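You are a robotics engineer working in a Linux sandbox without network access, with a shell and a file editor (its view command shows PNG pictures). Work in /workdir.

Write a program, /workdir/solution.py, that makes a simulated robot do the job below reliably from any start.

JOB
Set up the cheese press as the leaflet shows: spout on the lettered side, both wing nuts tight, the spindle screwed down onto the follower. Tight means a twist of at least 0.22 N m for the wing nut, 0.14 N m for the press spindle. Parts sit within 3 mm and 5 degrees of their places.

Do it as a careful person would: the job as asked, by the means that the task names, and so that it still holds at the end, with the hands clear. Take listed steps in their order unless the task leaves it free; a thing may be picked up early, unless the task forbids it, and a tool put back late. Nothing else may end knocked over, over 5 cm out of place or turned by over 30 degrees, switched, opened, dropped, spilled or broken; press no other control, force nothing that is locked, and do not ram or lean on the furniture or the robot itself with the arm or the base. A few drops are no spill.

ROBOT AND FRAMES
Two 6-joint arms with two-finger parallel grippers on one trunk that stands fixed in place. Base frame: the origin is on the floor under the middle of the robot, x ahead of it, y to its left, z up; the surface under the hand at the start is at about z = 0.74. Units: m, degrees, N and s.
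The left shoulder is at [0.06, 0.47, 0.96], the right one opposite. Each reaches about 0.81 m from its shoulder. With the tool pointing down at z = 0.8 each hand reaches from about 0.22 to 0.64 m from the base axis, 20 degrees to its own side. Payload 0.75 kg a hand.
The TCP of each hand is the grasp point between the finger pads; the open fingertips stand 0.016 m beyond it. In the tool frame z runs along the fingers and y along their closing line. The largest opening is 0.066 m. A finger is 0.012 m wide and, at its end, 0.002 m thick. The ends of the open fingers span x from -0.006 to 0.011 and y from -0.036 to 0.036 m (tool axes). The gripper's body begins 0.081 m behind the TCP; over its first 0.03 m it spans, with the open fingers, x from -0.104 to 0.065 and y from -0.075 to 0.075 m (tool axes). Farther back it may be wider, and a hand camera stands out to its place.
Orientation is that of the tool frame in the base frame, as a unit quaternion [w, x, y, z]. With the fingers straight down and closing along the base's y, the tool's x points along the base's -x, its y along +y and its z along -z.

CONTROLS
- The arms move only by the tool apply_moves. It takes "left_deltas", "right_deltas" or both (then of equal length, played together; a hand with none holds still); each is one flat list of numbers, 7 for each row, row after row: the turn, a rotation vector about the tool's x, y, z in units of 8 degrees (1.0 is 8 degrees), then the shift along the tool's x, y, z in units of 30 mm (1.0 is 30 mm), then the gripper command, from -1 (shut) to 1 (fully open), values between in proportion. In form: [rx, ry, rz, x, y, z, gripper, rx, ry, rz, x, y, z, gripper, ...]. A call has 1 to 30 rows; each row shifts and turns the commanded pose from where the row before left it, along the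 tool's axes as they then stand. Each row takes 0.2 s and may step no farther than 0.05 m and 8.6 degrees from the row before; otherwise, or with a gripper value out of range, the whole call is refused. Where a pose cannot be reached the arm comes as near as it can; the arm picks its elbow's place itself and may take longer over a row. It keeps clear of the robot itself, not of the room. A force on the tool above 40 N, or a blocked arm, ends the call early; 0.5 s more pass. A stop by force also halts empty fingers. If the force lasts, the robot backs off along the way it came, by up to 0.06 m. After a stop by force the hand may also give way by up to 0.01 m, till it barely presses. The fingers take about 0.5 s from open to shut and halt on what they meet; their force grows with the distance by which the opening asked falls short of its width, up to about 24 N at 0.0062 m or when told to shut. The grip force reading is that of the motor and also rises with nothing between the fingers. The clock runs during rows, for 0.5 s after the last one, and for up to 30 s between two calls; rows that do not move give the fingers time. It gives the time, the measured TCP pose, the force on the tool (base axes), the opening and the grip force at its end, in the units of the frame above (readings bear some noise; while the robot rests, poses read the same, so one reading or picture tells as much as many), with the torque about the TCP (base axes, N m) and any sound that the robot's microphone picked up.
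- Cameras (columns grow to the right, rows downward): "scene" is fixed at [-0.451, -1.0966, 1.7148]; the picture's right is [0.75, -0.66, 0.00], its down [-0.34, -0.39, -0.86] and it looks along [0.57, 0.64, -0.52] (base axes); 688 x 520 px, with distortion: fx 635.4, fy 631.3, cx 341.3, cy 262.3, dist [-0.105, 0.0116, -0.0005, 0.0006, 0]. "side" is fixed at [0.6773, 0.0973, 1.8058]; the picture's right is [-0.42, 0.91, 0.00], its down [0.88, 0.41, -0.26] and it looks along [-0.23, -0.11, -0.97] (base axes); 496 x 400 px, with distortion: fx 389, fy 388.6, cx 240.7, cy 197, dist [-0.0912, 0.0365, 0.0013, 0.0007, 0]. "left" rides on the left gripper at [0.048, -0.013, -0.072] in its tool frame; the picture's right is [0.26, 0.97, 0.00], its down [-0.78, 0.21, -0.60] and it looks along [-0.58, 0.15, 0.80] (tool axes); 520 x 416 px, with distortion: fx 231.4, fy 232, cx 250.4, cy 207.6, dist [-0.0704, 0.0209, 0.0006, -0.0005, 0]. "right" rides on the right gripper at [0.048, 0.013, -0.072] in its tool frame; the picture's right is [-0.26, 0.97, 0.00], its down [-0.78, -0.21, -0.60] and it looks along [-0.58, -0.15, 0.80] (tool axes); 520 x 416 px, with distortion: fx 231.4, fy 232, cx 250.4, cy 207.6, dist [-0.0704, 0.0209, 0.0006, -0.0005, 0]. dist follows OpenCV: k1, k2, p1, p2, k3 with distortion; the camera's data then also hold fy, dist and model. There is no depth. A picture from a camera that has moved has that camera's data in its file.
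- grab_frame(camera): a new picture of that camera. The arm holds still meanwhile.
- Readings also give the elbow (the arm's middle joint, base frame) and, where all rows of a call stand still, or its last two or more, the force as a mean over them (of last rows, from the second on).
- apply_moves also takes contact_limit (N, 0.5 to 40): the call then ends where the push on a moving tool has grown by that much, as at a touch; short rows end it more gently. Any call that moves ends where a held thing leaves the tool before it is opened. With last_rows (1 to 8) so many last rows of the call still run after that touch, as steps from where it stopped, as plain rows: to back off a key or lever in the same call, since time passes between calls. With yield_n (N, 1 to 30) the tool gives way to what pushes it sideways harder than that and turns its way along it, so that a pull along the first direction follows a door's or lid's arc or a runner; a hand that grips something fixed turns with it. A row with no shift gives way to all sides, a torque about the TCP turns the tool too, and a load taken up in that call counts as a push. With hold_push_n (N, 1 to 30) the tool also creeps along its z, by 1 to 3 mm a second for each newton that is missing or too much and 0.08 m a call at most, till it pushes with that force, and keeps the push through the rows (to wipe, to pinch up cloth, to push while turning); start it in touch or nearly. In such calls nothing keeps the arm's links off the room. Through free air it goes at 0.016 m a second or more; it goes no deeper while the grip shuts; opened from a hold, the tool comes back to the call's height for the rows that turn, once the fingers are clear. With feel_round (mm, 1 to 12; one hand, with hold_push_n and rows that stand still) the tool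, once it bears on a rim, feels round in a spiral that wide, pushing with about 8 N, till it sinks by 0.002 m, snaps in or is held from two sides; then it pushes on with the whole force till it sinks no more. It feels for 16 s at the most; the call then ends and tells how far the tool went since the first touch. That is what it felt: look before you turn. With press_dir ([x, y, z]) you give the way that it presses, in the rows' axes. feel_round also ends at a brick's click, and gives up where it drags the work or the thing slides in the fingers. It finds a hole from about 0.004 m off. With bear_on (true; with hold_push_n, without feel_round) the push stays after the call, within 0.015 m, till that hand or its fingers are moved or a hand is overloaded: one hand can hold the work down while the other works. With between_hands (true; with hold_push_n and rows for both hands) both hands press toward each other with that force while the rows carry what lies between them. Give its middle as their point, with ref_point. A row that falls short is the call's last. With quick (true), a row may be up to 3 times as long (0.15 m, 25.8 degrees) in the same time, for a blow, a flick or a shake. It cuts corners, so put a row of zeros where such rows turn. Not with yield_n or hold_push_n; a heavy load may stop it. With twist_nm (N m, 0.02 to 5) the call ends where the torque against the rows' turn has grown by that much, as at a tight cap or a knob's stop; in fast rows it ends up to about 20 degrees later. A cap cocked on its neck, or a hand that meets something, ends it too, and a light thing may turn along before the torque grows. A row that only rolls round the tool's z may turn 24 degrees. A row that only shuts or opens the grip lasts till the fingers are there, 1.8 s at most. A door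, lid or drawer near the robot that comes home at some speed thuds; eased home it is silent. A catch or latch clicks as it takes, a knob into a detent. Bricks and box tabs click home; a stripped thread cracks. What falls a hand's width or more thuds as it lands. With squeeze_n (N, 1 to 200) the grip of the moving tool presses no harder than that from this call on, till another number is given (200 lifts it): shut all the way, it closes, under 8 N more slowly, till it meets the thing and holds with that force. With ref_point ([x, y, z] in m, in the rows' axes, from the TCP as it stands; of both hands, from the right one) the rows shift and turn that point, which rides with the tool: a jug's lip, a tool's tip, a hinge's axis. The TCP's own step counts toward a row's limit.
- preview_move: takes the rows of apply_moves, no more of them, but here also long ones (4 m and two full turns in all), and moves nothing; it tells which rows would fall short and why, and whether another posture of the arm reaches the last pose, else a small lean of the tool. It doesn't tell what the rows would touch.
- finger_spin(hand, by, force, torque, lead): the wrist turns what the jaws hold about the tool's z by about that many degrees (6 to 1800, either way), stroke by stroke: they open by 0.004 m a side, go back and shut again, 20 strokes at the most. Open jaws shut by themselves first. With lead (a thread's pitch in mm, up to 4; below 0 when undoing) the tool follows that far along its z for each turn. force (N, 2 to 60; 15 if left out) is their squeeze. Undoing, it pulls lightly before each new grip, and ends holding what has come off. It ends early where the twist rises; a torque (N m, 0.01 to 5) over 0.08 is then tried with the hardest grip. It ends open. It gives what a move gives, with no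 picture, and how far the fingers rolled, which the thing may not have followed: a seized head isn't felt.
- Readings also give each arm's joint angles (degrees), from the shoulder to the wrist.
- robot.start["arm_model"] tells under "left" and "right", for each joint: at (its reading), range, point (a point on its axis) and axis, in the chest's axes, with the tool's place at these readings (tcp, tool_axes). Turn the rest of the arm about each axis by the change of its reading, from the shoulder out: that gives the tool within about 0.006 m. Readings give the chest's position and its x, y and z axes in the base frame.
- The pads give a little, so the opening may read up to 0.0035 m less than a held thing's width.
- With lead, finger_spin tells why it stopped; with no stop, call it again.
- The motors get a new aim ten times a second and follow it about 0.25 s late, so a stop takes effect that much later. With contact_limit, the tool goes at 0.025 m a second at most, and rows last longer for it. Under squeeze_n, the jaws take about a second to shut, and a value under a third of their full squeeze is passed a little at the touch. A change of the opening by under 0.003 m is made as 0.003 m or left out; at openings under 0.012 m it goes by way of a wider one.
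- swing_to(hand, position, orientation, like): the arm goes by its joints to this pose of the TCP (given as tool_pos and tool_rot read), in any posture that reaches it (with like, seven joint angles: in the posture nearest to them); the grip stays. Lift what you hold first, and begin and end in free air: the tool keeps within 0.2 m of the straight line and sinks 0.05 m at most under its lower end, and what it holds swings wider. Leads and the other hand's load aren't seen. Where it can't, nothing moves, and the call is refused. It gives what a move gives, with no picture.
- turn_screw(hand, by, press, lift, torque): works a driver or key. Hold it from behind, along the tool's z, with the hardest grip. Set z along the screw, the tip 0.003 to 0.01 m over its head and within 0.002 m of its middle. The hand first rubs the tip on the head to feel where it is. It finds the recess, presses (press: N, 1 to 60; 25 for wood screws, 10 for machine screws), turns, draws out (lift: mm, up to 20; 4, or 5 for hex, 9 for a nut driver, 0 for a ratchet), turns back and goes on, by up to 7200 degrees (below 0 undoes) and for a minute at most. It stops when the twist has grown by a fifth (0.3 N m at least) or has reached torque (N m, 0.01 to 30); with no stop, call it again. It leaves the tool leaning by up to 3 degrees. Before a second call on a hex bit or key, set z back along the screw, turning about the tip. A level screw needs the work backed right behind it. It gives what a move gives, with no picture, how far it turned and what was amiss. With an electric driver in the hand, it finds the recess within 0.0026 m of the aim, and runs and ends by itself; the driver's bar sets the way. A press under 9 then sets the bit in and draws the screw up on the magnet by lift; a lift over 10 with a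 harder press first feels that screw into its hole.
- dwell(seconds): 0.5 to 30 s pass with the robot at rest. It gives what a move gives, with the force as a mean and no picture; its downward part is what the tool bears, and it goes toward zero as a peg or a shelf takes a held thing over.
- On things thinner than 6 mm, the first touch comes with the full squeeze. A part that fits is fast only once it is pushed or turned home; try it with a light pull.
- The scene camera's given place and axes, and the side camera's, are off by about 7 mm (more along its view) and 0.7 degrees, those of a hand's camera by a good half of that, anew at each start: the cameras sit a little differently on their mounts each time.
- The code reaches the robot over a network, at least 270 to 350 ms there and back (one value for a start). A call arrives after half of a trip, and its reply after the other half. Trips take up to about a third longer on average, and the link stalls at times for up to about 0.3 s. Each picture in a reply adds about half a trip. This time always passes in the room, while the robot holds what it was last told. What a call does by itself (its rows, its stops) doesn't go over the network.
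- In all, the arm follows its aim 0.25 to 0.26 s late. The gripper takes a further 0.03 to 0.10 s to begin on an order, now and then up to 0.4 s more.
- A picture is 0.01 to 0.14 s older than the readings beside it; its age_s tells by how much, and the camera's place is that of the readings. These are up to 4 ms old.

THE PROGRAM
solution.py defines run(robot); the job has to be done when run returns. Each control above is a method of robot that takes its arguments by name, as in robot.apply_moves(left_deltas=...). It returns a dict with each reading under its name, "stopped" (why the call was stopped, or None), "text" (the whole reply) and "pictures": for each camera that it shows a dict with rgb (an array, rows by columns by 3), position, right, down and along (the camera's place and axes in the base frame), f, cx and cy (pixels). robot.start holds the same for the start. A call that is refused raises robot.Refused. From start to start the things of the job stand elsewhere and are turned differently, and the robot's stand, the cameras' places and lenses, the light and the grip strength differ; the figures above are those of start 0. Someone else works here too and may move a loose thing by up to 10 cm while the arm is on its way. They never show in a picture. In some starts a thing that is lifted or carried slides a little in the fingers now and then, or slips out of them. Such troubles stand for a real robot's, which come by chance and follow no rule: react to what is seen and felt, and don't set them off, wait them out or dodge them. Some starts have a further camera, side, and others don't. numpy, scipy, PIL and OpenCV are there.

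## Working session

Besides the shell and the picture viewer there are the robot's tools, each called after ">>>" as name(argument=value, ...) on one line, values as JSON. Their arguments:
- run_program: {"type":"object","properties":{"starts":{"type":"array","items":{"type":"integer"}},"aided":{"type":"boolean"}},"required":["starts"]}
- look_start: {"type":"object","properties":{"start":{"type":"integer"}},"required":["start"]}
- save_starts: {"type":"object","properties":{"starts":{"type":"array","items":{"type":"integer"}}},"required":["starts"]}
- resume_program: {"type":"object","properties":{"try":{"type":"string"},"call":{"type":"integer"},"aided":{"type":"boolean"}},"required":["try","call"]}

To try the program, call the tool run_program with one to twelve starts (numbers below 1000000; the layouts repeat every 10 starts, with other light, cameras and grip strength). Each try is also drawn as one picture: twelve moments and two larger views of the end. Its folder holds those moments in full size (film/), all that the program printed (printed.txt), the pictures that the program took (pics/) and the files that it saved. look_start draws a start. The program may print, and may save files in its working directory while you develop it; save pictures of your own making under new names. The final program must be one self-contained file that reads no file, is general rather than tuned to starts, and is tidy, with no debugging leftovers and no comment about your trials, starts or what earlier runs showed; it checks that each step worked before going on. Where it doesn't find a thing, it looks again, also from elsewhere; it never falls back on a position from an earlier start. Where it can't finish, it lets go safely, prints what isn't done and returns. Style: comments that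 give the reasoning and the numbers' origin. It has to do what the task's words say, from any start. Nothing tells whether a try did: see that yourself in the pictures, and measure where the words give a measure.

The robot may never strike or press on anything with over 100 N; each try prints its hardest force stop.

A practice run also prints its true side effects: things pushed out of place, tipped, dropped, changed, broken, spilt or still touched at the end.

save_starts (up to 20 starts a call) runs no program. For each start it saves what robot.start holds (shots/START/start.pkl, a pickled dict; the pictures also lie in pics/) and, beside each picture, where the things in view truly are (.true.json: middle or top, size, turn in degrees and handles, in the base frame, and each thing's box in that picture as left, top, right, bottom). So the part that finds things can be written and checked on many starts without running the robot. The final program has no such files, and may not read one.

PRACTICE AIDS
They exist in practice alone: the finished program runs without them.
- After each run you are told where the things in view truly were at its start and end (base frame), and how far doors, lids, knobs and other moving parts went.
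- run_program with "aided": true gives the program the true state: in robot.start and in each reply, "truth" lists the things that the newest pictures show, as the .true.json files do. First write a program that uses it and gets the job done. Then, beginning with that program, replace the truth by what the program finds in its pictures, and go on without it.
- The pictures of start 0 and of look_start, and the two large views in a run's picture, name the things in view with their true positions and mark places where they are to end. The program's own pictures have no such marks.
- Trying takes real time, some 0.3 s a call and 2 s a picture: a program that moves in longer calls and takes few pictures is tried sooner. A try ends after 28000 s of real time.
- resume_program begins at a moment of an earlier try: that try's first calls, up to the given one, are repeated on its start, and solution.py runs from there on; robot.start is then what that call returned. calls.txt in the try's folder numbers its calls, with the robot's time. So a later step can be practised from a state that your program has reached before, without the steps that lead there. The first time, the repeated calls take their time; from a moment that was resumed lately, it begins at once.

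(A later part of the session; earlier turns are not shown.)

```bash
cd /workdir; cat src/c_view.py src/e_find.py
```

```text
# ---------------------------------------------------------------- pictures

# The best twist; what the picture alone says of it, in information form; how many edge points, and what part fit.
Fit = namedtuple('Fit', 'twist information pull points quality')
NO_FIT = Fit(np.zeros(6), np.zeros((6, 6)), np.zeros(6), 0, 0)
EDGE_WAYS = 8
BORDER = 64


class View:
    """One picture of a hand camera. Its pose is kept up to date by the filter."""

    def __init__(self, picture, camera):
        self.camera = camera
        self.image = cv2.GaussianBlur(picture['rgb'].astype(np.float32), (0, 0), 0.6)
        self.size = np.array(self.image.shape[1::-1])
        self.focal = np.array([picture['f'], picture.get('fy', picture['f'])])
        self.centre = np.array([picture['cx'], picture['cy']])
        self.distortion = np.array(picture.get('dist', np.zeros(5)), float)
        self.covered = np.zeros(self.image.shape[:2], bool)
        self.maps, self.fits = {}, {}

    @property
    def eye(self):
        return self.camera.pose[:3, 3]

    def project(self, points):
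        """Pixels of the points; those behind or far beside the camera come out beside the picture."""
        local = place(inv(self.camera.pose), points)
        x, y = np.moveaxis(np.clip(local[..., :2] / np.maximum(local[..., 2:], 1e-6), -2, 2), -1, 0)
        k1, k2, p1, p2, k3 = self.distortion
        r2 = x * x + y * y
        radial = 1 + r2 * (k1 + r2 * (k2 + r2 * k3))
        return self.centre + self.focal * np.stack([x * radial + 2 * p1 * x * y + p2 * (r2 + 2 * x * x),
                                                    y * radial + 2 * p2 * x * y + p1 * (r2 + 2 * y * y)], -1)

    def rays(self, pixels):
        plane = cv2.undistortPoints(((pixels - self.centre) / self.focal).reshape(-1, 1, 2), np.eye(3), self.distortion)
        return np.c_[plane[:, 0], np.ones(len(plane))] @ self.camera.pose[:3, :3].T

    def at_height(self, pixels, z):
        rays = self.rays(np.asarray(pixels, float))
        return self.eye + rays * (z - self.eye[2]) / np.minimum(rays[:, 2:], -1e-3)

    def cover(self, shape, pose):
        """Marks the pixels that show this shape (the fingers), so that its edges are not taken for a part's."""
        columns, rows = (np.arange(2, n, 4.0) for n in self.size)
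        far = self.eye + self.rays(np.stack(np.meshgrid(columns, rows), -1))
        hidden = shape.hides(place(inv(pose), far), place(inv(pose), self.eye), 0.0005)
        self.covered = cv2.resize(hidden.reshape(len(rows), -1).astype(np.float32), self.size) > 0.2

    def free(self, pixels):
        index = np.clip(pixels.round().astype(int), 0, self.size - 1)
        return ((pixels > 3) & (pixels < self.size - 4)).all(-1) & ~self.covered[index[..., 1], index[..., 0]]

    def sample(self, pixels, layer=None):
        flat = pixels.reshape(len(pixels), -1, 2).astype(np.float32)
        values = cv2.remap(self.image if layer is None else layer, flat, None, cv2.INTER_LINEAR,
                           borderMode=cv2.BORDER_REPLICATE)
        return values.reshape(pixels.shape[:-1] + values.shape[2:])

    def outline(self, shape, pose, blockers=()):
        """The shape's visible edge points in the room, their pixels and the edges' normals in the picture."""
        eye = place(inv(pose), self.eye)
        local, ways = shape.outline(eye)
        points = place(pose, shape.rounded(local, ways, eye))
        pixels = self.project(points)
        seen = np.flatnonzero(self.free(pixels))
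        seen = seen[~shape.hides(local[seen], eye)]
        for other, other_pose in blockers:
            seen = seen[~other.hides(place(inv(other_pose), points[seen]), place(inv(other_pose), self.eye), 0.0005)]
        along = self.project(points[seen] + 1e-4 * ways[seen] @ pose[:3, :3].T) - pixels[seen]
        along /= norm(along, axis=1, keepdims=True) + 1e-12
        return points[seen], pixels[seen], along[:, ::-1] * [1, -1]

    def flow(self, points, about):
        """How the points' pixels move with a twist about that point: (points, 2, 6)."""
        steps = np.stack([self.project(points + 1e-6 * axis) - self.project(points) for axis in (X, Y, Z)], -1) * 1e6
        return np.concatenate([steps, np.cross((points - about)[:, None], steps)], -1)

    def nearest_edges(self, pixels, normals, reach):
        """For each pixel the offset along its normal to the most likely edge, and that edge's contrast."""
        offsets = np.arange(-reach - 1, reach + 1.01, 0.5)
        track = pixels[:, None] + normals[:, None] * offsets[:, None]
        colours = sum(self.sample(track + k * normals[:, None, ::-1] * [1, -1]) for k in (-1, 0, 1)) / 3
        slope = norm(colours[:, 2:] - colours[:, :-2], axis=2)
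        before, here, after = slope[:, :-2], slope[:, 1:-1], slope[:, 2:]
        found = offsets[2:-2] + np.clip(0.25 * (before - after) / np.minimum(before - 2 * here + after, -1e-6), -1, 1)
        # Contrast counts against the brightness; the 25 keeps the grain of dark places from passing as edges.
        contrast = (here >= before) * (here > after) * here / (colours[:, 2:-2].mean(2) + 25)
        best = np.arange(len(pixels)), (np.minimum(contrast, 0.25) * np.exp(-(found / reach) ** 2)).argmax(1)
        return found[best], contrast[best]

    def edge_maps(self, level=0):
        """For each of some directions, how near every pixel is to such an edge (0 to 255), with a border.

        With each level the edges are spread twice as wide."""
        if level not in self.maps:
            if level:
                size = 2 ** level + 1
                maps = [cv2.blur(cv2.dilate(edge, np.ones((size - 2, size - 2))), (size, size)) for edge in self.edge_maps(level - 1)]
            else:
                gx, gy = (cv2.Sobel(self.image, -1, *order) / 8 for order in ((1, 0), (0, 1)))
                slopes = [norm(gx * float(np.cos(a)) + gy * float(np.sin(a)), axis=2) for a in np.arange(EDGE_WAYS) * np.pi / EDGE_WAYS]
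                edges = [10 * (slopes[k] - slopes[k - EDGE_WAYS // 2]) / (self.image.mean(2) + 25) for k in range(EDGE_WAYS)]
                maps = [self.bordered(cv2.GaussianBlur(np.clip(edge, 0, 1), (0, 0), 1.0), 0.15) for edge in edges]
            self.maps[level] = np.array(maps)
        return self.maps[level]

    def bordered(self, layer, unknown):
        return (255 * np.pad(np.where(self.covered, unknown, layer), BORDER, constant_values=unknown)).astype(np.uint8)

    def index(self, pixels):
        return np.clip(pixels.round().astype(int) + BORDER, 0, self.size + 2 * BORDER - 1)

    def colours(self):
        """Every pixel's colour against the green table's; where little of that shows, as this camera last saw it."""
        if 'colours' not in self.maps:
            red, green, blue = np.moveaxis(np.log(self.image + 8), -1, 0)
            colours = np.dstack([red - green, blue - green, green])
            pixels = self.project(np.mgrid[0.22:0.8:0.01, -0.6:0.6:0.01, TABLE:1].reshape(3, -1).T)
            table = colours[tuple(pixels[self.free(pixels)].round().astype(int).T[::-1])]
            table = table[(table[:, 0] < -0.07) & (table[:, 1] < 0)]
            if len(table) > 150 or not hasattr(self.camera, 'table'):
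                self.camera.table = np.median(table, 0)
            self.maps['colours'] = colours - self.camera.table
        return self.maps['colours']

    def edge_scores(self, pixels, normals, level=0):
        index = self.index(pixels)
        way = np.round(np.arctan2(normals[..., 1], normals[..., 0]) / np.pi * EDGE_WAYS).astype(int) % EDGE_WAYS
        return self.edge_maps(level)[way, index[..., 1], index[..., 0]].mean(-1) / 255

    def fit(self, shape, pose, covariance, blockers=()):
        """The twist of the shape that lays its edges on the picture's, given how uncertain the pose is."""
        root = np.linalg.cholesky(covariance + 1e-12 * np.eye(6))
        points, pixels, normals = self.outline(shape, pose, blockers)
        if len(points) < 12:
            return NO_FIT
        some = slice(0, None, len(points) // 150 + 1)
        pixels, normals, flow = pixels[some], normals[some], self.flow(points[some], pose[:3, 3]) @ root
        doubt = np.percentile(norm(np.einsum('ni,nij->nj', normals, flow), axis=1), 70)
        fits, draw = [], np.random.default_rng(0)
        while len(fits) < (4 if doubt > 1 else 1) and all(fit.quality < 0.9 for _, fit in fits):
            # Where the edges may be pixels away, draw likely twists and home in on those that score best.
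            best, width = np.zeros((1, 6)), 1.3 * (doubt > 1)
            while width * doubt > 0.4:
                tries = np.vstack([best, best[draw.integers(len(best), size=900)] + width * draw.normal(size=(900, 6))])
                level = int(np.clip(np.log2(width * doubt) - len(fits) % 2 - 0.5, 0, 3))
                scores = self.edge_scores(pixels + np.moveaxis(flow @ tries.T, -1, 0), normals, level)
                best, width = tries[np.argsort(0.004 * (tries ** 2).sum(1) - scores)[:12]], 0.6 * width
            units, fit = self.refine(shape, pose, root, best[0], blockers)
            fits.append((fit.quality - 0.004 * units @ units, fit))
        return max(fits, key=lambda scored: scored[0])[1]

    def refine(self, shape, pose, root, units, blockers):
        """Gauss-Newton with ever shorter searches, in units of the prior's spread.

        Neighbouring points share their errors, so all together count as no more than 20 measurements of 0.5 px."""
        for reach in (4, 3, 3, 2, 2):
            points, pixels, normals = self.outline(shape, nudged(pose, root @ units), blockers)
            if len(points) < 12:
                return units, NO_FIT
            rows = np.einsum('ni,nij->nj', normals, self.flow(points, pose[:3, 3] + (root @ units)[:3]))
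            offsets, contrast = self.nearest_edges(pixels, normals, reach)
            weights = np.clip(contrast / 0.1, 0, 1) * (contrast > 0.03) / (1 + (offsets / (0.3 * reach)) ** 2) ** 2
            weights *= min(1, 20 / (weights.sum() + 1e-9)) / 0.5 ** 2
            information = rows.T @ (rows * weights[:, None])
            pull = information @ root @ units + rows.T @ (weights * offsets)
            units = np.linalg.solve(np.eye(6) + root.T @ information @ root, root.T @ pull)
        return units, Fit(root @ units, information, pull, len(points), np.mean((abs(offsets) < 1) & (contrast > 0.03)))


# ------------------------------------------------------------------ filter

class Thing:
    """Something with a pose in its parent's frame. Its errors are a twist in the parent's axes."""
    unknowns, lost = 6, False

    def __init__(self, name, shape=None, parent=None, local=np.eye(4)):
        self.name, self.shape, self.parent, self.local = name, shape, parent, local

    @property
    def pose(self):
        return self.parent.pose @ self.local if self.parent else self.local

    def effect(self, about):
        """The twist about that point of the room which each of the unknowns causes."""
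        axes = self.parent.pose[:3, :3] if self.parent else np.eye(3)
        return np.block([[axes, cross_matrix(self.pose[:3, 3] - about) @ axes], [np.zeros((3, 3)), axes]])

    def correct(self, step):
        self.local = nudged(self.local, step)


class Linkage(Thing):
    """An arm's true tool pose. Each joint is off its reading by an offset, a sag and a play that gravity takes up."""
    unknowns = 18
    # In degrees, and degrees for each N m: the sizes that the robot's description and calibration pictures give.
    SPREAD = np.array([1, 1, 1, 2.5, 2.5, 2.5, 0, 0.06, 0.1, 0.6, 0.6, 0.6, 0, 0, 0, 0.12, 0.12, 0.12])

    def __init__(self, side):
        super().__init__(side + ' arm')
        self.side, self.errors = side, np.zeros(18)

    def basis(self, angles):
        torques = gravity_torques(self.side, angles)
        return np.hstack([np.eye(6), np.diag(torques), np.diag(np.tanh(torques / 0.05))])

    def set(self, angles):
        self.angles, self.terms = angles, self.basis(angles)
        self.correct(0)

    def effect(self, about):
        return np.radians(np.hstack([np.cross(self.axes, about - self.pivots), self.axes]).T) @ self.terms

    def correct(self, step):
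        self.errors = self.errors + step
        self.axes, self.pivots, self.local = chain(self.side, self.angles + self.terms @ self.errors)


class Filter:
    """One Kalman filter for both arms' errors, the cameras' mounts and all parts' poses."""

    def __init__(self):
        self.slots, self.covariance = {}, np.zeros((0, 0))

    def put(self, thing, deviations):
        """Takes the thing in, or forgets how it was measured; it is now known this well."""
        if thing not in self.slots:
            self.slots[thing] = slice(len(self.covariance), len(self.covariance) + thing.unknowns)
            self.covariance = np.pad(self.covariance, (0, thing.unknowns))
        self.fade(thing, 0, deviations)
        return thing

    def fade(self, thing, keep, deviations):
        slot = self.slots[thing]
        self.covariance[slot] *= keep
        self.covariance[:, slot] *= keep
        self.covariance[slot, slot] += np.diag(np.square(deviations))

    def effect(self, thing, about):
        matrix = np.zeros((6, len(self.covariance)))
        while thing:
            matrix[:, self.slots[thing]] = thing.effect(about)
            thing = thing.parent
        return matrix

    def relative(self, thing, other):
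        """How the unknowns move the thing against the other, and the covariance of that twist."""
        about = thing.pose[:3, 3]
        matrix = self.effect(thing, about) - self.effect(other, about)
        return matrix, matrix @ self.covariance @ matrix.T

    def learn(self, thing, other, fit):
        """Takes in a fit of the thing against the other."""
        matrix, covariance = self.relative(thing, other)
        shared = self.covariance @ matrix.T
        gain = shared @ inv(np.eye(6) + fit.information @ covariance)
        self.covariance -= gain @ fit.information @ shared.T
        self.covariance = (self.covariance + self.covariance.T) / 2
        for each, slot in self.slots.items():
            each.correct(gain[slot] @ fit.pull)


# ---------------------------------------------------------- finding things

def grid(*axes):
    return np.array(list(itertools.product(*axes)))


def round_about(radius, *heights):
    return np.array([place(turn(Z, angle), np.array([radius, 0, z])) for z in heights for angle in range(0, 360, 40)])


# Colours are log(red / green), log(blue / green) and log(green), each less the table's, which takes out the light
# and the camera's cast: their measured mean and spread. Then points that show in that colour, the part of the edges
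# that fits at the least when the pose is right, the ways in which the thing can lie (turns about x and about its own
# axis), and by how many degrees it may be off these. Large things come first, since they calibrate the arms.
Looks = namedtuple('Looks', 'colour spread core quality rests tumble', defaults=([(0, 0)], 0))
LOOKS = {
    'base': Looks((0.35, -0.1, 0.27), (0.06, 0.07, 0.25),
                  grid(np.linspace(-0.11, 0.11, 6), (-0.07, -0.02, 0.02, 0.07), [BASE_TOP]), 0.78),
    'board': Looks((0.36, -0.09, -0.25), (0.07, 0.08, 0.35),
                   grid(np.linspace(-0.1, 0.1, 6), (-0.08, -0.02, 0.02, 0.08), [BOARD_TOP]), 0.68),
    'leaflet': Looks((0.29, 0.08, 0.55), (0.08, 0.1, 0.3),
                     np.array([(x, 0.506 * z, z) for x in np.linspace(-0.2, 0.2, 7) for z in (0.006, 0.085, 0.16)]), 0.6),
    'mold': Looks((0.22, 0.05, 0.22), (0.08, 0.12, 0.35), round_about(0.043, 0.01, 0.045, 0.08), 0.72),
    'tray': Looks((0.19, 0.15, 0.28), (0.06, 0.07, 0.3),
                  np.vstack([round_about(0.052, 0.01), round_about(0.03, 0.003),
                             grid(both(0.005), (-0.075, -0.088, -0.1), [0.008])]), 0.6),
    'crossbar': Looks((0.59, -0.25, -0.12), (0.08, 0.09, 0.3), grid(np.linspace(-0.11, 0.11, 8), both(0.011), [0.015]), 0.8),
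    'follower': Looks((0.57, -0.19, -0.3), (0.08, 0.11, 0.3),
                      np.vstack([round_about(0.038, 0.006), round_about(0.013, 0.04)]), 0.72),
    'tube': Looks((0.27, 0, -0.4), (0.12, 0.15, 0.5), grid([0], [0], np.linspace(0.01, 0.115, 8)), 0.8),
    'washer': Looks((-0.22, 0.58, -0.3), (0.16, 0.18, 0.35), round_about(0.009, 0.003), 0.7),
    'nut': Looks((0.39, -0.85, -0.1), (0.13, 0.28, 0.6),
                 np.array([(sign * x, 0, z) for sign in SIGNS
                           for x, z in ((0.004, 0.004), (0.004, 0.011), (0.012, 0.011), (0.018, 0.012), (0.018, 0.018))]),
                 0.68, [(0, 0), *itertools.product((90, 126), (-17, 0, 17))], 8),
    'spindle': Looks((0.2, 0.2, -1), (0.14, 0.14, 0.45), round_about(0.015, 0.064), 0.66, [(90, 0), (73, 0), (180, 0)], 2)}
FALLEN = {'tube': dict(rests=[(0, 0), (90, 0)], tumble=2, quality=0.7)}
PAIRS = 'tube', 'washer', 'nut'
# The middle of the part of the table that the arms reach, and its half widths.
FIELD = (0.53, -0.03), (0.36, 0.68)


@functools.lru_cache(None)
def template(shape, bearing, height):
    """48 of the edge points that show from this direction (in steps of 15 degrees), and a point beside each."""
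    eye = shape.middle + place(turn(Z, 15 * bearing) @ turn(Y, -15 * height), 0.3 * X)
    points, ways = shape.outline(eye)
    seen = np.flatnonzero(~shape.hides(points, eye))
    some = seen[np.linspace(0, len(seen) - 1, 48).astype(int)]
    return np.array([points[some], points[some] + 1e-4 * ways[some]])


def placed(poses, points):
    """The points, or a set of points for each, under each of many poses."""
    return points @ poses[:, :3, :3].swapaxes(1, 2) + poses[:, None, :3, 3]


# A thing found: how convincing it is, the view, and its pose in the camera's frame.
Sighting = namedtuple('Sighting', 'merit view local')


class Search:
    """Looks for one kind of thing in one picture: colours suggest poses, edges and colours together pick the best."""

    def __init__(self, view, kind, looks, known, chance):
        self.view, self.kind, self.shape, self.looks, self.known, self.chance = view, kind, SHAPES[kind], looks, known, chance
        self.plates = [thing for thing in known if thing.name in PLATES and self.shape.radius < 0.07]
        self.likeness = np.exp(-(((view.colours() - self.looks.colour) / self.looks.spread) ** 2).sum(2) / 3)
        self.bordered = view.bordered(self.likeness, 0.3)

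    def middles(self, poses):
        return placed(poses, self.shape.middle[None])[:, 0]

    def settled(self, poses):
        """The poses lowered onto the table, or onto the base, the board or a stand on it where they are over one."""
        floor = np.full(len(poses), TABLE)
        for plate in self.plates:
            over = place(inv(plate.pose), self.middles(poses))[:, :2]
            floor[(abs(over) < PLATES[plate.name][0]).all(1)] = TABLE + PLATES[plate.name][1]
            if (plate.name, self.kind) == ('board', 'washer'):
                floor[norm(over[:, None] - STANDS, axis=2).min(1) < 0.016] = TABLE + STAND_TOP
        poses[:, 2, 3] = floor - ((poses[:, 2, :3] @ self.shape.skin[::3].T).min(1) if self.looks.tumble else 0)
        return poses

    def suggestions(self, count=4000):
        """Poses that put some point of the core on some pixel of the right colour, over the table."""
        pixels = grid(*[np.arange(1, size, 2) for size in self.view.size])
        weights = cv2.erode(self.likeness * ~self.view.covered, np.ones((2, 2)))[pixels[:, 1], pixels[:, 0]] ** 3
        spots = self.view.at_height(pixels, TABLE + self.shape.middle[2])
        weights = weights * (abs(spots[:, :2] - FIELD[0]) < FIELD[1]).all(1) + 1e-12
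        pixels = pixels[self.chance.choice(len(pixels), count, p=weights / weights.sum())]
        rests = np.array(self.looks.rests)[self.chance.integers(len(self.looks.rests), size=count)]
        poses = np.tile(np.eye(4), (count, 1, 1))
        poses[:, :3, :3] = Rotation.from_euler('ZXZ', np.c_[self.chance.uniform(0, 360, count), rests], True).as_matrix()
        core = self.looks.core[self.chance.integers(len(self.looks.core), size=(count, 1))]
        for _ in range(3):
            points = placed(self.settled(poses), core)[:, 0]
            poses[:, :3, 3] += self.view.at_height(pixels, points[:, 2:]) - points
        return self.settled(poses[(abs(poses[:, :2, 3] - FIELD[0]) < FIELD[1]).all(1)])

    def colour_scores(self, poses):
        index = self.view.index(self.view.project(placed(poses, self.looks.core)))
        return self.bordered[index[..., 1], index[..., 0]].mean(1) / 255

    def scores(self, poses, level=0):
        x, y, z = (np.einsum('nij,ni->nj', poses[:, :3, :3], self.view.eye - poses[:, :3, 3]) - self.shape.middle).T
        steps = (np.degrees([np.arctan2(y, x), np.arctan2(z, np.hypot(x, y))]) / 15).round().astype(int).T
        points = np.array([template(self.shape, *step) for step in steps.tolist()])
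        pixels, beside = (self.view.project(placed(poses, points[:, k])) for k in (0, 1))
        return self.view.edge_scores(pixels, (beside - pixels)[..., ::-1] * [1, -1], level) + 0.7 * self.colour_scores(poses)

    def improved(self, poses):
        """Scatters copies round the best poses, ever more closely; returns the best score and pose."""
        pixel = norm(self.view.eye - poses[0, :3, 3]) / self.view.focal[0]
        for width, level in ((5, 2), (4, 2), (3, 1), (2, 1), (1.3, 0), (0.8, 0)):
            copies = poses[self.chance.integers(len(poses), size=200)]
            middles = self.middles(copies)
            turns = self.chance.normal(size=(200, 3)) * [self.looks.tumble / 20, self.looks.tumble / 20, 1]
            turns *= min(0.3, width * pixel / self.shape.radius)
            copies[:, :3, :3] = Rotation.from_rotvec(turns).as_matrix() @ copies[:, :3, :3]
            copies[:, :3, 3] += middles - self.middles(copies) + self.chance.normal(0, 0.7 * width * pixel, (200, 3))
            poses = np.vstack([poses, self.settled(copies)])
            scores = self.scores(poses, level)
            poses = poses[np.argsort(-scores)[:8]]
        return scores.max(), poses[0]

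    def vacant(self, pose, least):
        middle = place(pose, self.shape.middle)
        return all(norm(middle - place(thing.pose, thing.shape.middle)) > 0.016
                   and clearance(self.shape, pose, thing.shape, thing.pose, 0) > least
                   for thing in self.known if thing not in self.plates)

    def candidates(self):
        """The best poses from a few different places and turns, best first."""
        poses, results = self.suggestions(), []
        colours = self.colour_scores(poses)
        poses = poses[np.argsort(-colours)[:min(1500, (colours > 0.35).sum())]]
        poses = poses[np.argsort(-self.scores(poses, 2))] if len(poses) else poses
        while len(poses) and len(results) < 5:
            apart = norm(placed(poses, self.looks.core) - place(poses[0], self.looks.core), axis=2).mean(1) / self.shape.radius
            away = norm(self.middles(poses) - self.middles(poses[:1]), axis=1) / self.shape.radius
            if self.vacant(poses[0], -0.012):
                results.append(self.improved(poses[apart < 0.3][:8]))
                poses = poses[(apart > 0.3) & ((away > 0.5) | (len(results) < 3))]
            else:
                poses = poses[away > 0.3]
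        return [pose for _, pose in sorted(results, key=lambda result: -result[0]) if self.vacant(pose, -0.006)]

    def sightings(self, slack):
        """The candidates whose edges truly fit, given so much slack; whole, near and clear ones count most."""
        found, blockers = [], [(thing.shape, thing.pose) for thing in self.known]
        for pose in self.candidates()[:3]:
            eye = place(inv(pose), self.view.eye)
            if norm(eye) < 0.48 + self.shape.radius:
                fit = self.view.fit(self.shape, pose, np.diag(slack ** 2), blockers)
                pose = nudged(pose, fit.twist)
                shown = fit.points / np.sum(~self.shape.hides(self.shape.outline(eye)[0], eye))
                if fit.quality > self.looks.quality and shown > 0.45:
                    merit = fit.quality + self.scores(pose[None])[0] + 0.3 * shown - norm(eye)
                    found.append(Sighting(merit, self.view, inv(self.view.camera.pose) @ pose))
        return found
```

```bash
cd /workdir; cat src/f_scene.py src/f_sight.py
```

```text
# ---------------------------------------------------------------- planning

def strain(side, tool):
    """Near 0 for a pose that the arm takes with ease, 1 at a joint's limit, infinite beyond."""
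    angles = joint_angles(side, tool)
    margins = -1 if angles is None else np.minimum(angles - JOINT_LOW, JOINT_HIGH - angles)
    return np.exp(-margins / 15).sum() if np.min(margins) > 3 else np.inf


def cheapest(options):
    """Of (rough cost, function for the rest of the cost, result), the result that costs least, or None."""
    least, best = np.inf, None
    for rough, rest, result in sorted(options, key=lambda option: option[0]):
        if rough >= least:
            break
        cost = rough + rest()
        if cost < least:
            least, best = cost, result
    return best


def rest_angles(side):
    """Drawn in and high, beside the work."""
    return joint_angles(side, shift(SHOULDER[side] + [0.24, 0, 0.1]) @ pointing(0, 0))


class Planner:
    """Knows what stands where, and finds free poses and ways for the hands."""

    def __init__(self, robot):
        self.robot, self.belief, self.things, self.tips = robot, Filter(), [], []
        self.hands = self.left, self.right = [Hand(robot, self.belief, side) for side in ('left', 'right')]
        self.chance = np.random.default_rng(0)

    def other(self, hand):
        return self.right if hand is self.left else self.left

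    def obstacles(self, hand, ignore=(), other_hand=True):
        other = self.other(hand)
        return ([(thing.shape, thing.pose) for thing in self.things if thing is not hand.held and thing not in ignore]
                + [(ROOM, np.eye(4))] + [(GRIPPER, other.pose), (fingers_shape(round(other.gap, 3)), other.pose)] * other_hand)

    def room_at(self, hand, angles, obstacles, gap=None, load=None, table=True):
        """The least clearance of gripper, forearm, fingers and load (a shape and its pose in the tool frame).

        The gripper's size is known less well than the fingers' is, so 8 mm are taken off its clearance."""
        _, pivots, tool = chain(hand.side, angles + hand.parent.terms @ hand.parent.errors)
        parts = [(GRIPPER, tool, 0.008), (fingers_shape(round(hand.gap if gap is None else gap, 3)), tool, 0)]
        if load:
            parts.append((load[0], tool @ load[1], 0))
        forearm = np.linspace(pivots[2], pivots[3], 12)
        least = min(place(pose, shape.skin)[:, 2].min() - TABLE for shape, pose, _ in parts[:3 if table else 1])
        for other, other_pose in obstacles:
            least = min(least, other.distance(place(inv(other_pose), forearm)) - 0.045,
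                        *[clearance(shape, pose, other, other_pose) - doubt for shape, pose, doubt in parts])
        return least

    def way_to(self, hand, goal):
        """A free way in joint space: straight if it can be, else by one or two points that lie higher."""
        obstacles, start = self.obstacles(hand), hand.angles
        load = hand.held and (hand.held.shape, hand.held.local)
        room = functools.partial(self.room_at, hand, obstacles=obstacles, load=load)
        ends = [(chain(hand.side, angles)[2][:3, 3], room(angles)) for angles in (start, goal)]

        def free(angles):
            # 2 cm cover what the arm cuts off its corners; near the ends there is only what the ends have.
            here = chain(hand.side, angles)[2][:3, 3]
            return room(angles) > min(0.02, *[0.7 * least - 0.002 + 0.1 * norm(here - point) for point, least in ends])

        def higher(angles, height):
            tool = shift(0, 0, height) @ chain(hand.side, angles)[2]
            for inwards in np.arange(0, 0.3, 0.02):
                result = hand.aim(shift(inwards * (SHOULDER[hand.side] - tool[:3, 3]) * [1, 1, 0]) @ tool)
                if result is not None:
                    return result
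            return angles

        plain = [[], *[[higher((start + goal) / 2, h)] for h in (0.05, 0.12)],
                 *[[higher(start, a), higher(goal, b)] for a, b in itertools.product((0.04, 0.1, 0.2), repeat=2)]]
        chancy = ([np.clip(higher(end, self.chance.uniform(0, 0.25)) + self.chance.normal(0, [12, 10, 12, 10, 10, 20]),
                           JOINT_LOW, JOINT_HIGH) for end in (start, goal)] for _ in range(150))
        for stops in itertools.chain(plain, chancy):
            path = subdivided([start, *stops, goal], hand.side)
            if all(map(free, stops + path[2::3] + path[1::3] + path[::3])):
                return path
        return None

    def travel(self, hand, goal):
        """Goes to a pose, or to motor angles, round whatever stands between."""
        angles = hand.aim(goal) if goal.ndim == 2 else goal
        path = None if angles is None else self.way_to(hand, angles)
        if path is None:
            raise Trouble(f'no free way for the {hand.side} hand')
        # Shorter first and last steps, so that neither the arm nor its load is jerked.
        path = [(2 * hand.angles + path[0]) / 3, *path[:-1], (2 * path[-1] + [hand.angles, *path][-2]) / 3, path[-1]]
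        stopped = hand.follow(path)
        if stopped:
            raise Trouble(f'the {hand.side} hand was stopped on its way: {stopped}')


# ------------------------------------------------------------------ looking

# How far a thing may have been nudged or pushed on its support, or have slid between the pads.
NUDGED, PUSHED = spread([4, 4, 0.3], [0.2, 0.2, 4]), spread([15, 15, 0.3], [0.2, 0.2, 6])
SLID = spread([4, 0.5, 4], [1.5, 7, 2])
# Tool poses (x, y, z, azimuth, lean, roll) from which the left camera sees its side of the table. They are higher
# than all parts. The right arm takes them mirrored.
SURVEY = ((0.27, 0.36, 1.04, 0, 0, 0), (0.28, 0.1, 1.04, 0, 0, 0), (0.43, 0.06, 1.04, -20, 15, 20),
          (0.46, 0.3, 1.02, 0, 10, 0), (0.64, 0.3, 1.02, -20, 20, 50), (0.55, 0.48, 1.0, -80, 20, 0),
          (0.38, 0.42, 1.0, -60, 25, 0))
# The middle of what the fingers leave free of a picture, as a direction in the tool frame.
SIGHT = place(turn(Y, -15), Z)
HALF_TURN = turn(Z, 180)
# The shade of lettered wood varies more than this, that of plain wood less (see marks).
LETTERED = 0.012


def resting_slack(tumble, mm=3, degrees=4):
    """What is unknown of a thing that has been laid on its support in one of its ways."""
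    return spread([mm, mm, 0.4 + tumble / 3], [0.15 + tumble, 0.15 + tumble, degrees])


def shows(view, thing):
    """Whether the thing was in the picture about where it was expected."""
    return view.fits.get(thing, 0) > thing.shape.trust - 0.08


class Finder(Planner):
    """Finds the things and keeps their poses up to date."""

    def named(self, name):
        return [thing for thing in self.things if thing.name == name]

    @property
    def base(self):
        return self.named('base')[0]

    def nearest_hands(self, thing):
        return sorted(self.hands, key=lambda hand: norm(thing.pose[:3, 3] - SHOULDER[hand.side]))

    def attach(self, thing, parent, deviations, pose=None):
        """From now on the thing moves with the parent (None: it stands in the room)."""
        pose = thing.pose if pose is None else pose
        thing.parent, thing.local = parent, inv(parent.pose) @ pose if parent else pose
        self.belief.put(thing, deviations)

    def blockers(self, thing, view):
        other = self.other(view.hand)
        return [(each.shape, each.pose) for each in self.things
                if each is not thing and not (thing.name == 'tip' and each is thing.parent)
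                ] + [(GRIPPER, other.pose), (fingers_shape(round(other.gap, 3)), other.pose)]

    def look(self, hand, *doubtful, view=None):
        """Takes a picture and measures all known things in it. The view tells how well each of them fitted.

        The doubtful ones may have been nudged or have slid in the fingers."""
        view = view or hand.picture()
        for thing in sorted(self.things + self.tips, key=lambda thing: (thing in doubtful, -thing.shape.radius)):
            if thing.name != 'leaflet':
                self.measure(view, thing, thing in doubtful)
        return view

    def measure(self, view, thing, doubtful=False):
        if norm(view.eye - thing.pose[:3, 3]) > 0.3 + 3 * thing.shape.radius:
            return
        covariance, blockers = self.belief.relative(thing, view.camera)[1], self.blockers(thing, view)
        fit = view.fit(thing.shape, thing.pose, covariance, blockers)
        if fit.points <= 20:
            return
        slacks, least = [SLID if isinstance(thing.parent, Hand) else NUDGED] * doubtful, thing.shape.trust + 0.07
        if thing.name == 'base' and fit.points > 60 and fit.quality < 0.45:
            # Work on the press can push it unnoticed.
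            slacks, least = [NUDGED, PUSHED], 0.75
        for slack in slacks:
            if fit.quality < 0.8:
                effect = thing.effect(thing.pose[:3, 3]) * slack
                wide = view.fit(thing.shape, thing.pose, covariance + effect @ effect.T, blockers)
                if wide.quality > max(least, fit.quality + 0.12):
                    self.belief.fade(thing, 1, slack)
                    fit = wide
        view.fits[thing] = fit.quality
        if fit.quality > thing.shape.trust:
            self.belief.learn(thing, view.camera, fit)

    def sightings(self, view, kind, thing=None):
        """Searches the view for that kind, wherever no known thing but the one that is sought stands.

        A thing that was known before may have fallen since."""
        looks = LOOKS[kind]._replace(**FALLEN.get(kind, {})) if thing else LOOKS[kind]
        known = [other for other in self.things if other is not thing and other.parent is not thing or not thing]
        # The arm's own errors tilt and lift the table in the picture.
        arm = self.belief.effect(view.camera, view.eye)
        tilt = np.sqrt(np.diag(arm @ self.belief.covariance @ arm.T)) * [0, 0, 1, 1, 1, 0]
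        slack = np.hypot(resting_slack(looks.tumble), tilt + 0.15 * tilt[3] * np.array([1, 1, 1, 0, 0, 0]))
        return Search(view, kind, looks, known, self.chance).sightings(slack)

    def adopt(self, thing, sighting, anew=True):
        """Takes the sighting for the thing: as its new place, or as one more measurement of the old one."""
        view, pose = sighting.view, sighting.view.camera.pose @ sighting.local
        if thing.name == 'base' and thing in self.things and pose[:3, 0] @ thing.pose[:3, 0] < 0:
            pose = pose @ HALF_TURN
        if anew:
            looks = LOOKS[thing.name]._replace(**FALLEN.get(thing.name, {}))
            tumble = looks.tumble * (angle_between(pose[:3, 2], Z) > 30)
            level = pose if tumble else shift(pose[:3, 3]) @ turn(Z, heading(pose[:3, 0]))
            search = Search(view, thing.name, looks, [other for other in self.things if other is not thing], self.chance)
            self.attach(thing, None, resting_slack(tumble, 30, 20), search.settled(level[None].copy())[0])
        fit = view.fit(thing.shape, pose, np.diag(spread(2, 1) ** 2), self.blockers(thing, view))
        if thing.name != 'leaflet':
            offset = twist_between(thing.pose, pose)
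            self.belief.learn(thing, view.camera, fit._replace(pull=fit.pull + fit.information @ offset))

    def recalled(self, views):
        """Yields older views, each with its arm reckoned to be where it then was."""
        now = [hand.angles for hand in self.hands]
        for view in views:
            view.hand.moved_to(view.angles)
            yield view
        for hand, angles in zip(self.hands, now):
            hand.moved_to(angles)

    def tour(self, hand, scatter=0):
        """Yields views from the survey poses, which are scattered by so much for a second look."""
        sign = 1 if hand is self.left else -1
        self.withdraw(self.other(hand))
        for pose in SURVEY:
            x, y, z, azimuth, lean, roll = pose + scatter * self.chance.normal(0, [0.04, 0.05, 0, 25, 6, 25])
            angles = hand.aim(shift(x, sign * y, z + 0.03 * scatter) @ pointing(sign * azimuth, lean, sign * roll))
            if angles is not None and self.way_to(hand, angles):
                self.travel(hand, angles)
                yield hand.picture()

    def survey(self):
        """Finds all things. The base, seen from everywhere, first tells how far off each arm's joints read."""
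        for scatter in (0, 1, 1, 1):
            views = [view for hand in (self.right, self.left) for view in self.tour(hand, scatter)]
            for kind in LOOKS:
                for _ in range(self.missing(kind) * (kind == 'base' or bool(self.things))):
                    self.discover(kind, views)
            for view in self.recalled(views):
                self.look(view.hand, view=view)
            missing = [kind for kind in LOOKS if self.missing(kind)]
            if not missing or missing == ['leaflet']:
                return
        raise Trouble('did not find: ' + ', '.join(missing))

    def missing(self, kind):
        return 1 + (kind in PAIRS) - len(self.named(kind))

    def discover(self, kind, views):
        found = [max(seen, key=lambda sighting: sighting.merit)
                 for view in self.recalled(views) if (seen := self.sightings(view, kind))]
        found.sort(key=lambda sighting: -sighting.merit)
        thing = Thing(kind, SHAPES[kind])
        for sighting, view in zip(found, self.recalled([sighting.view for sighting in found]), strict=True):
            if thing not in self.things:
                self.adopt(thing, sighting)
                self.things.append(thing)
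            elif kind == 'base' and norm((view.camera.pose @ sighting.local - thing.pose)[:3, 3]) < 0.08:
                self.adopt(thing, sighting, anew=False)

    def vantage(self, hand, point, distance, side=Z, avoid=(), coming=()):
        """Motor angles with which the camera sees the point from about that side, or None.

        It shuns the sides of the points to avoid, and keeps off the obstacles that are coming."""
        obstacles = self.obstacles(hand)

        def hindrance(angles, eye):
            around = point + (eye - point) * 0.1 + 0.012 * np.array([X, -X, Y, -Y, Z])
            hidden = np.any([shape.hides(place(inv(pose), around), place(inv(pose), eye))
                             for shape, pose in obstacles if shape.distance(place(inv(pose), point[None])) > 0.003], 0)
            return 3 * hidden.mean() if self.room_at(hand, angles, [*obstacles, *coming]) > 0.02 else np.inf

        options = []
        for azimuth, lean, roll, far in itertools.product(range(0, 360, 30), range(0, 76, 15), (0, -60, 60, 180), (1, 1.3, 1.7)):
            tool = pointing(azimuth, lean, roll)
            back = -place(tool, SIGHT)
            eye = point + far * distance * back
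            tool[:3, 3] = eye - place(tool, hand.camera.local[:3, 3])
            if strain(hand.side, tool) < np.inf and (angles := hand.aim(tool)) is not None:
                cost = 0.5 * strain(hand.side, tool) + far + angle_between(back, side) / 40 + abs(angles - hand.angles).max() / 300
                cost += 2 * any(angle_between(back, old - point) < 25 for old in avoid)
                options.append((cost, functools.partial(hindrance, angles, eye), angles))
        return cheapest(options)

    def look_at(self, hand, thing, point=None, distance=None, side=Z, avoid=()):
        point = place(thing.pose, thing.shape.middle) if point is None else point
        angles = self.vantage(hand, point, distance or 0.14 + thing.shape.radius, side, avoid)
        if angles is None:
            raise Trouble(f'the {hand.side} camera gets no view of the {thing.name}')
        self.travel(hand, angles)
        return self.look(hand, thing)

    def watch(self, hand, point, distance, poses):
        """Has the other camera look at the point across this hand's line of sight, clear of its poses to come."""
        other, across = self.other(hand), np.cross(Z, point - hand.camera.pose[:3, 3])
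        across = across / norm(across) * np.sign(across @ (SHOULDER[other.side] - point))
        coming = [(shape, pose) for pose in poses for shape in (GRIPPER, fingers_shape(FULL_GAP))]
        angles = self.vantage(other, point, distance, across + (3 * distance - 0.1) * Z, coming=coming)
        if angles is None or not self.way_to(other, angles):
            return self.withdraw(other)
        self.travel(other, angles)

    def find(self, hand, thing):
        """Finds a thing that may have been moved or dropped: first where it was, then all over the table."""
        def views():
            eyes = []
            for distance in (0.16, 0.28, 0.25):
                with contextlib.suppress(Trouble):
                    yield self.look_at(hand, thing, distance=distance + thing.shape.radius, avoid=eyes)
                    eyes.append(hand.camera.pose[:3, 3])
            for each, scatter in itertools.product((hand, self.other(hand)), (0, 1)):
                for view in self.tour(each, scatter):
                    yield self.look(each, view=view)

        for view in views():
            found, last, eye = self.sightings(view, thing.name, thing), thing.pose, view.eye
            if found:
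                self.adopt(thing, max(found, key=lambda sighting: sighting.merit))
                if norm((thing.pose - last)[:3, 3]) > 0.02:
                    # A new place has to hold up from another side.
                    view = self.look_at(self.nearest_hands(thing)[0], thing, avoid=[eye])
                    if not shows(view, thing):
                        self.attach(thing, None, NUDGED, last)
                        continue
            if found or view.fits.get(thing, 0) > thing.shape.trust + 0.1:
                thing.lost = False
                return
        raise Trouble(f'the {thing.name} is nowhere to be seen')

    def marks(self, face):
        """How much the shade varies where the lettering would be if the base stood so; None if no hand sees there."""
        spots = grid(np.arange(-0.112, -0.04, 0.001), [-BASE_HALF[1]], np.arange(0.009, 0.02, 0.001))
        for hand in sorted(self.hands, key=lambda hand: norm(place(self.base.pose @ face, spots[0]) - SHOULDER[hand.side])):
            with contextlib.suppress(Trouble):
                self.withdraw(self.other(hand))
                pose = self.base.pose @ face
                view = self.look_at(hand, self.base, place(pose, spots.mean(0)), 0.13, 0.6 * Z - pose[:3, 1])
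                pose = self.base.pose @ face
                points, eye = place(pose, spots), place(inv(pose), view.eye) - spots.mean(0)
                hidden = np.any([shape.hides(place(inv(at), points), place(inv(at), view.eye), 0.003)
                                 for shape, at in self.blockers(self.base, view)], 0) | ~view.free(view.project(points))
                say('marks', hand.side, eye, hidden.mean())
                # Letters run together at less than 0.5 px a mm.
                if hidden.mean() < 0.4 and -eye[1] * view.focal[0] / (eye @ eye) > 500:
                    shade = np.log(view.sample(view.project(points)).mean(1) + 8).reshape(-1, 11)
                    return np.median(abs(shade - cv2.blur(shade, (1, 9))).ravel()[~hidden])
        return None

    def read_lettering(self):
        """Turns the base's frame round if the lettering is on its other long side."""
        faces = sorted((np.eye(4), HALF_TURN), key=lambda face: -(self.base.pose @ face)[0, 1])
        marks = [self.marks(face) for face in faces]
        say('lettering', marks)
        if marks == [None, None]:
            raise Trouble('neither long side of the base can be seen')
        self.base.local = self.base.local @ faces[np.argmax([LETTERED if mark is None else mark for mark in marks])]
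        self.tips = [self.belief.put(Thing('tip', SHAPES['tip'], self.base, shift(sign * ROD_X, 0, ROD_TOP)),
                                     spread([0.7, 0.7, 0.3], 0.05)) for sign in SIGNS]

    def withdraw(self, hand):
        if abs(hand.angles - rest_angles(hand.side)).max() > 5:
            self.travel(hand, rest_angles(hand.side))
```

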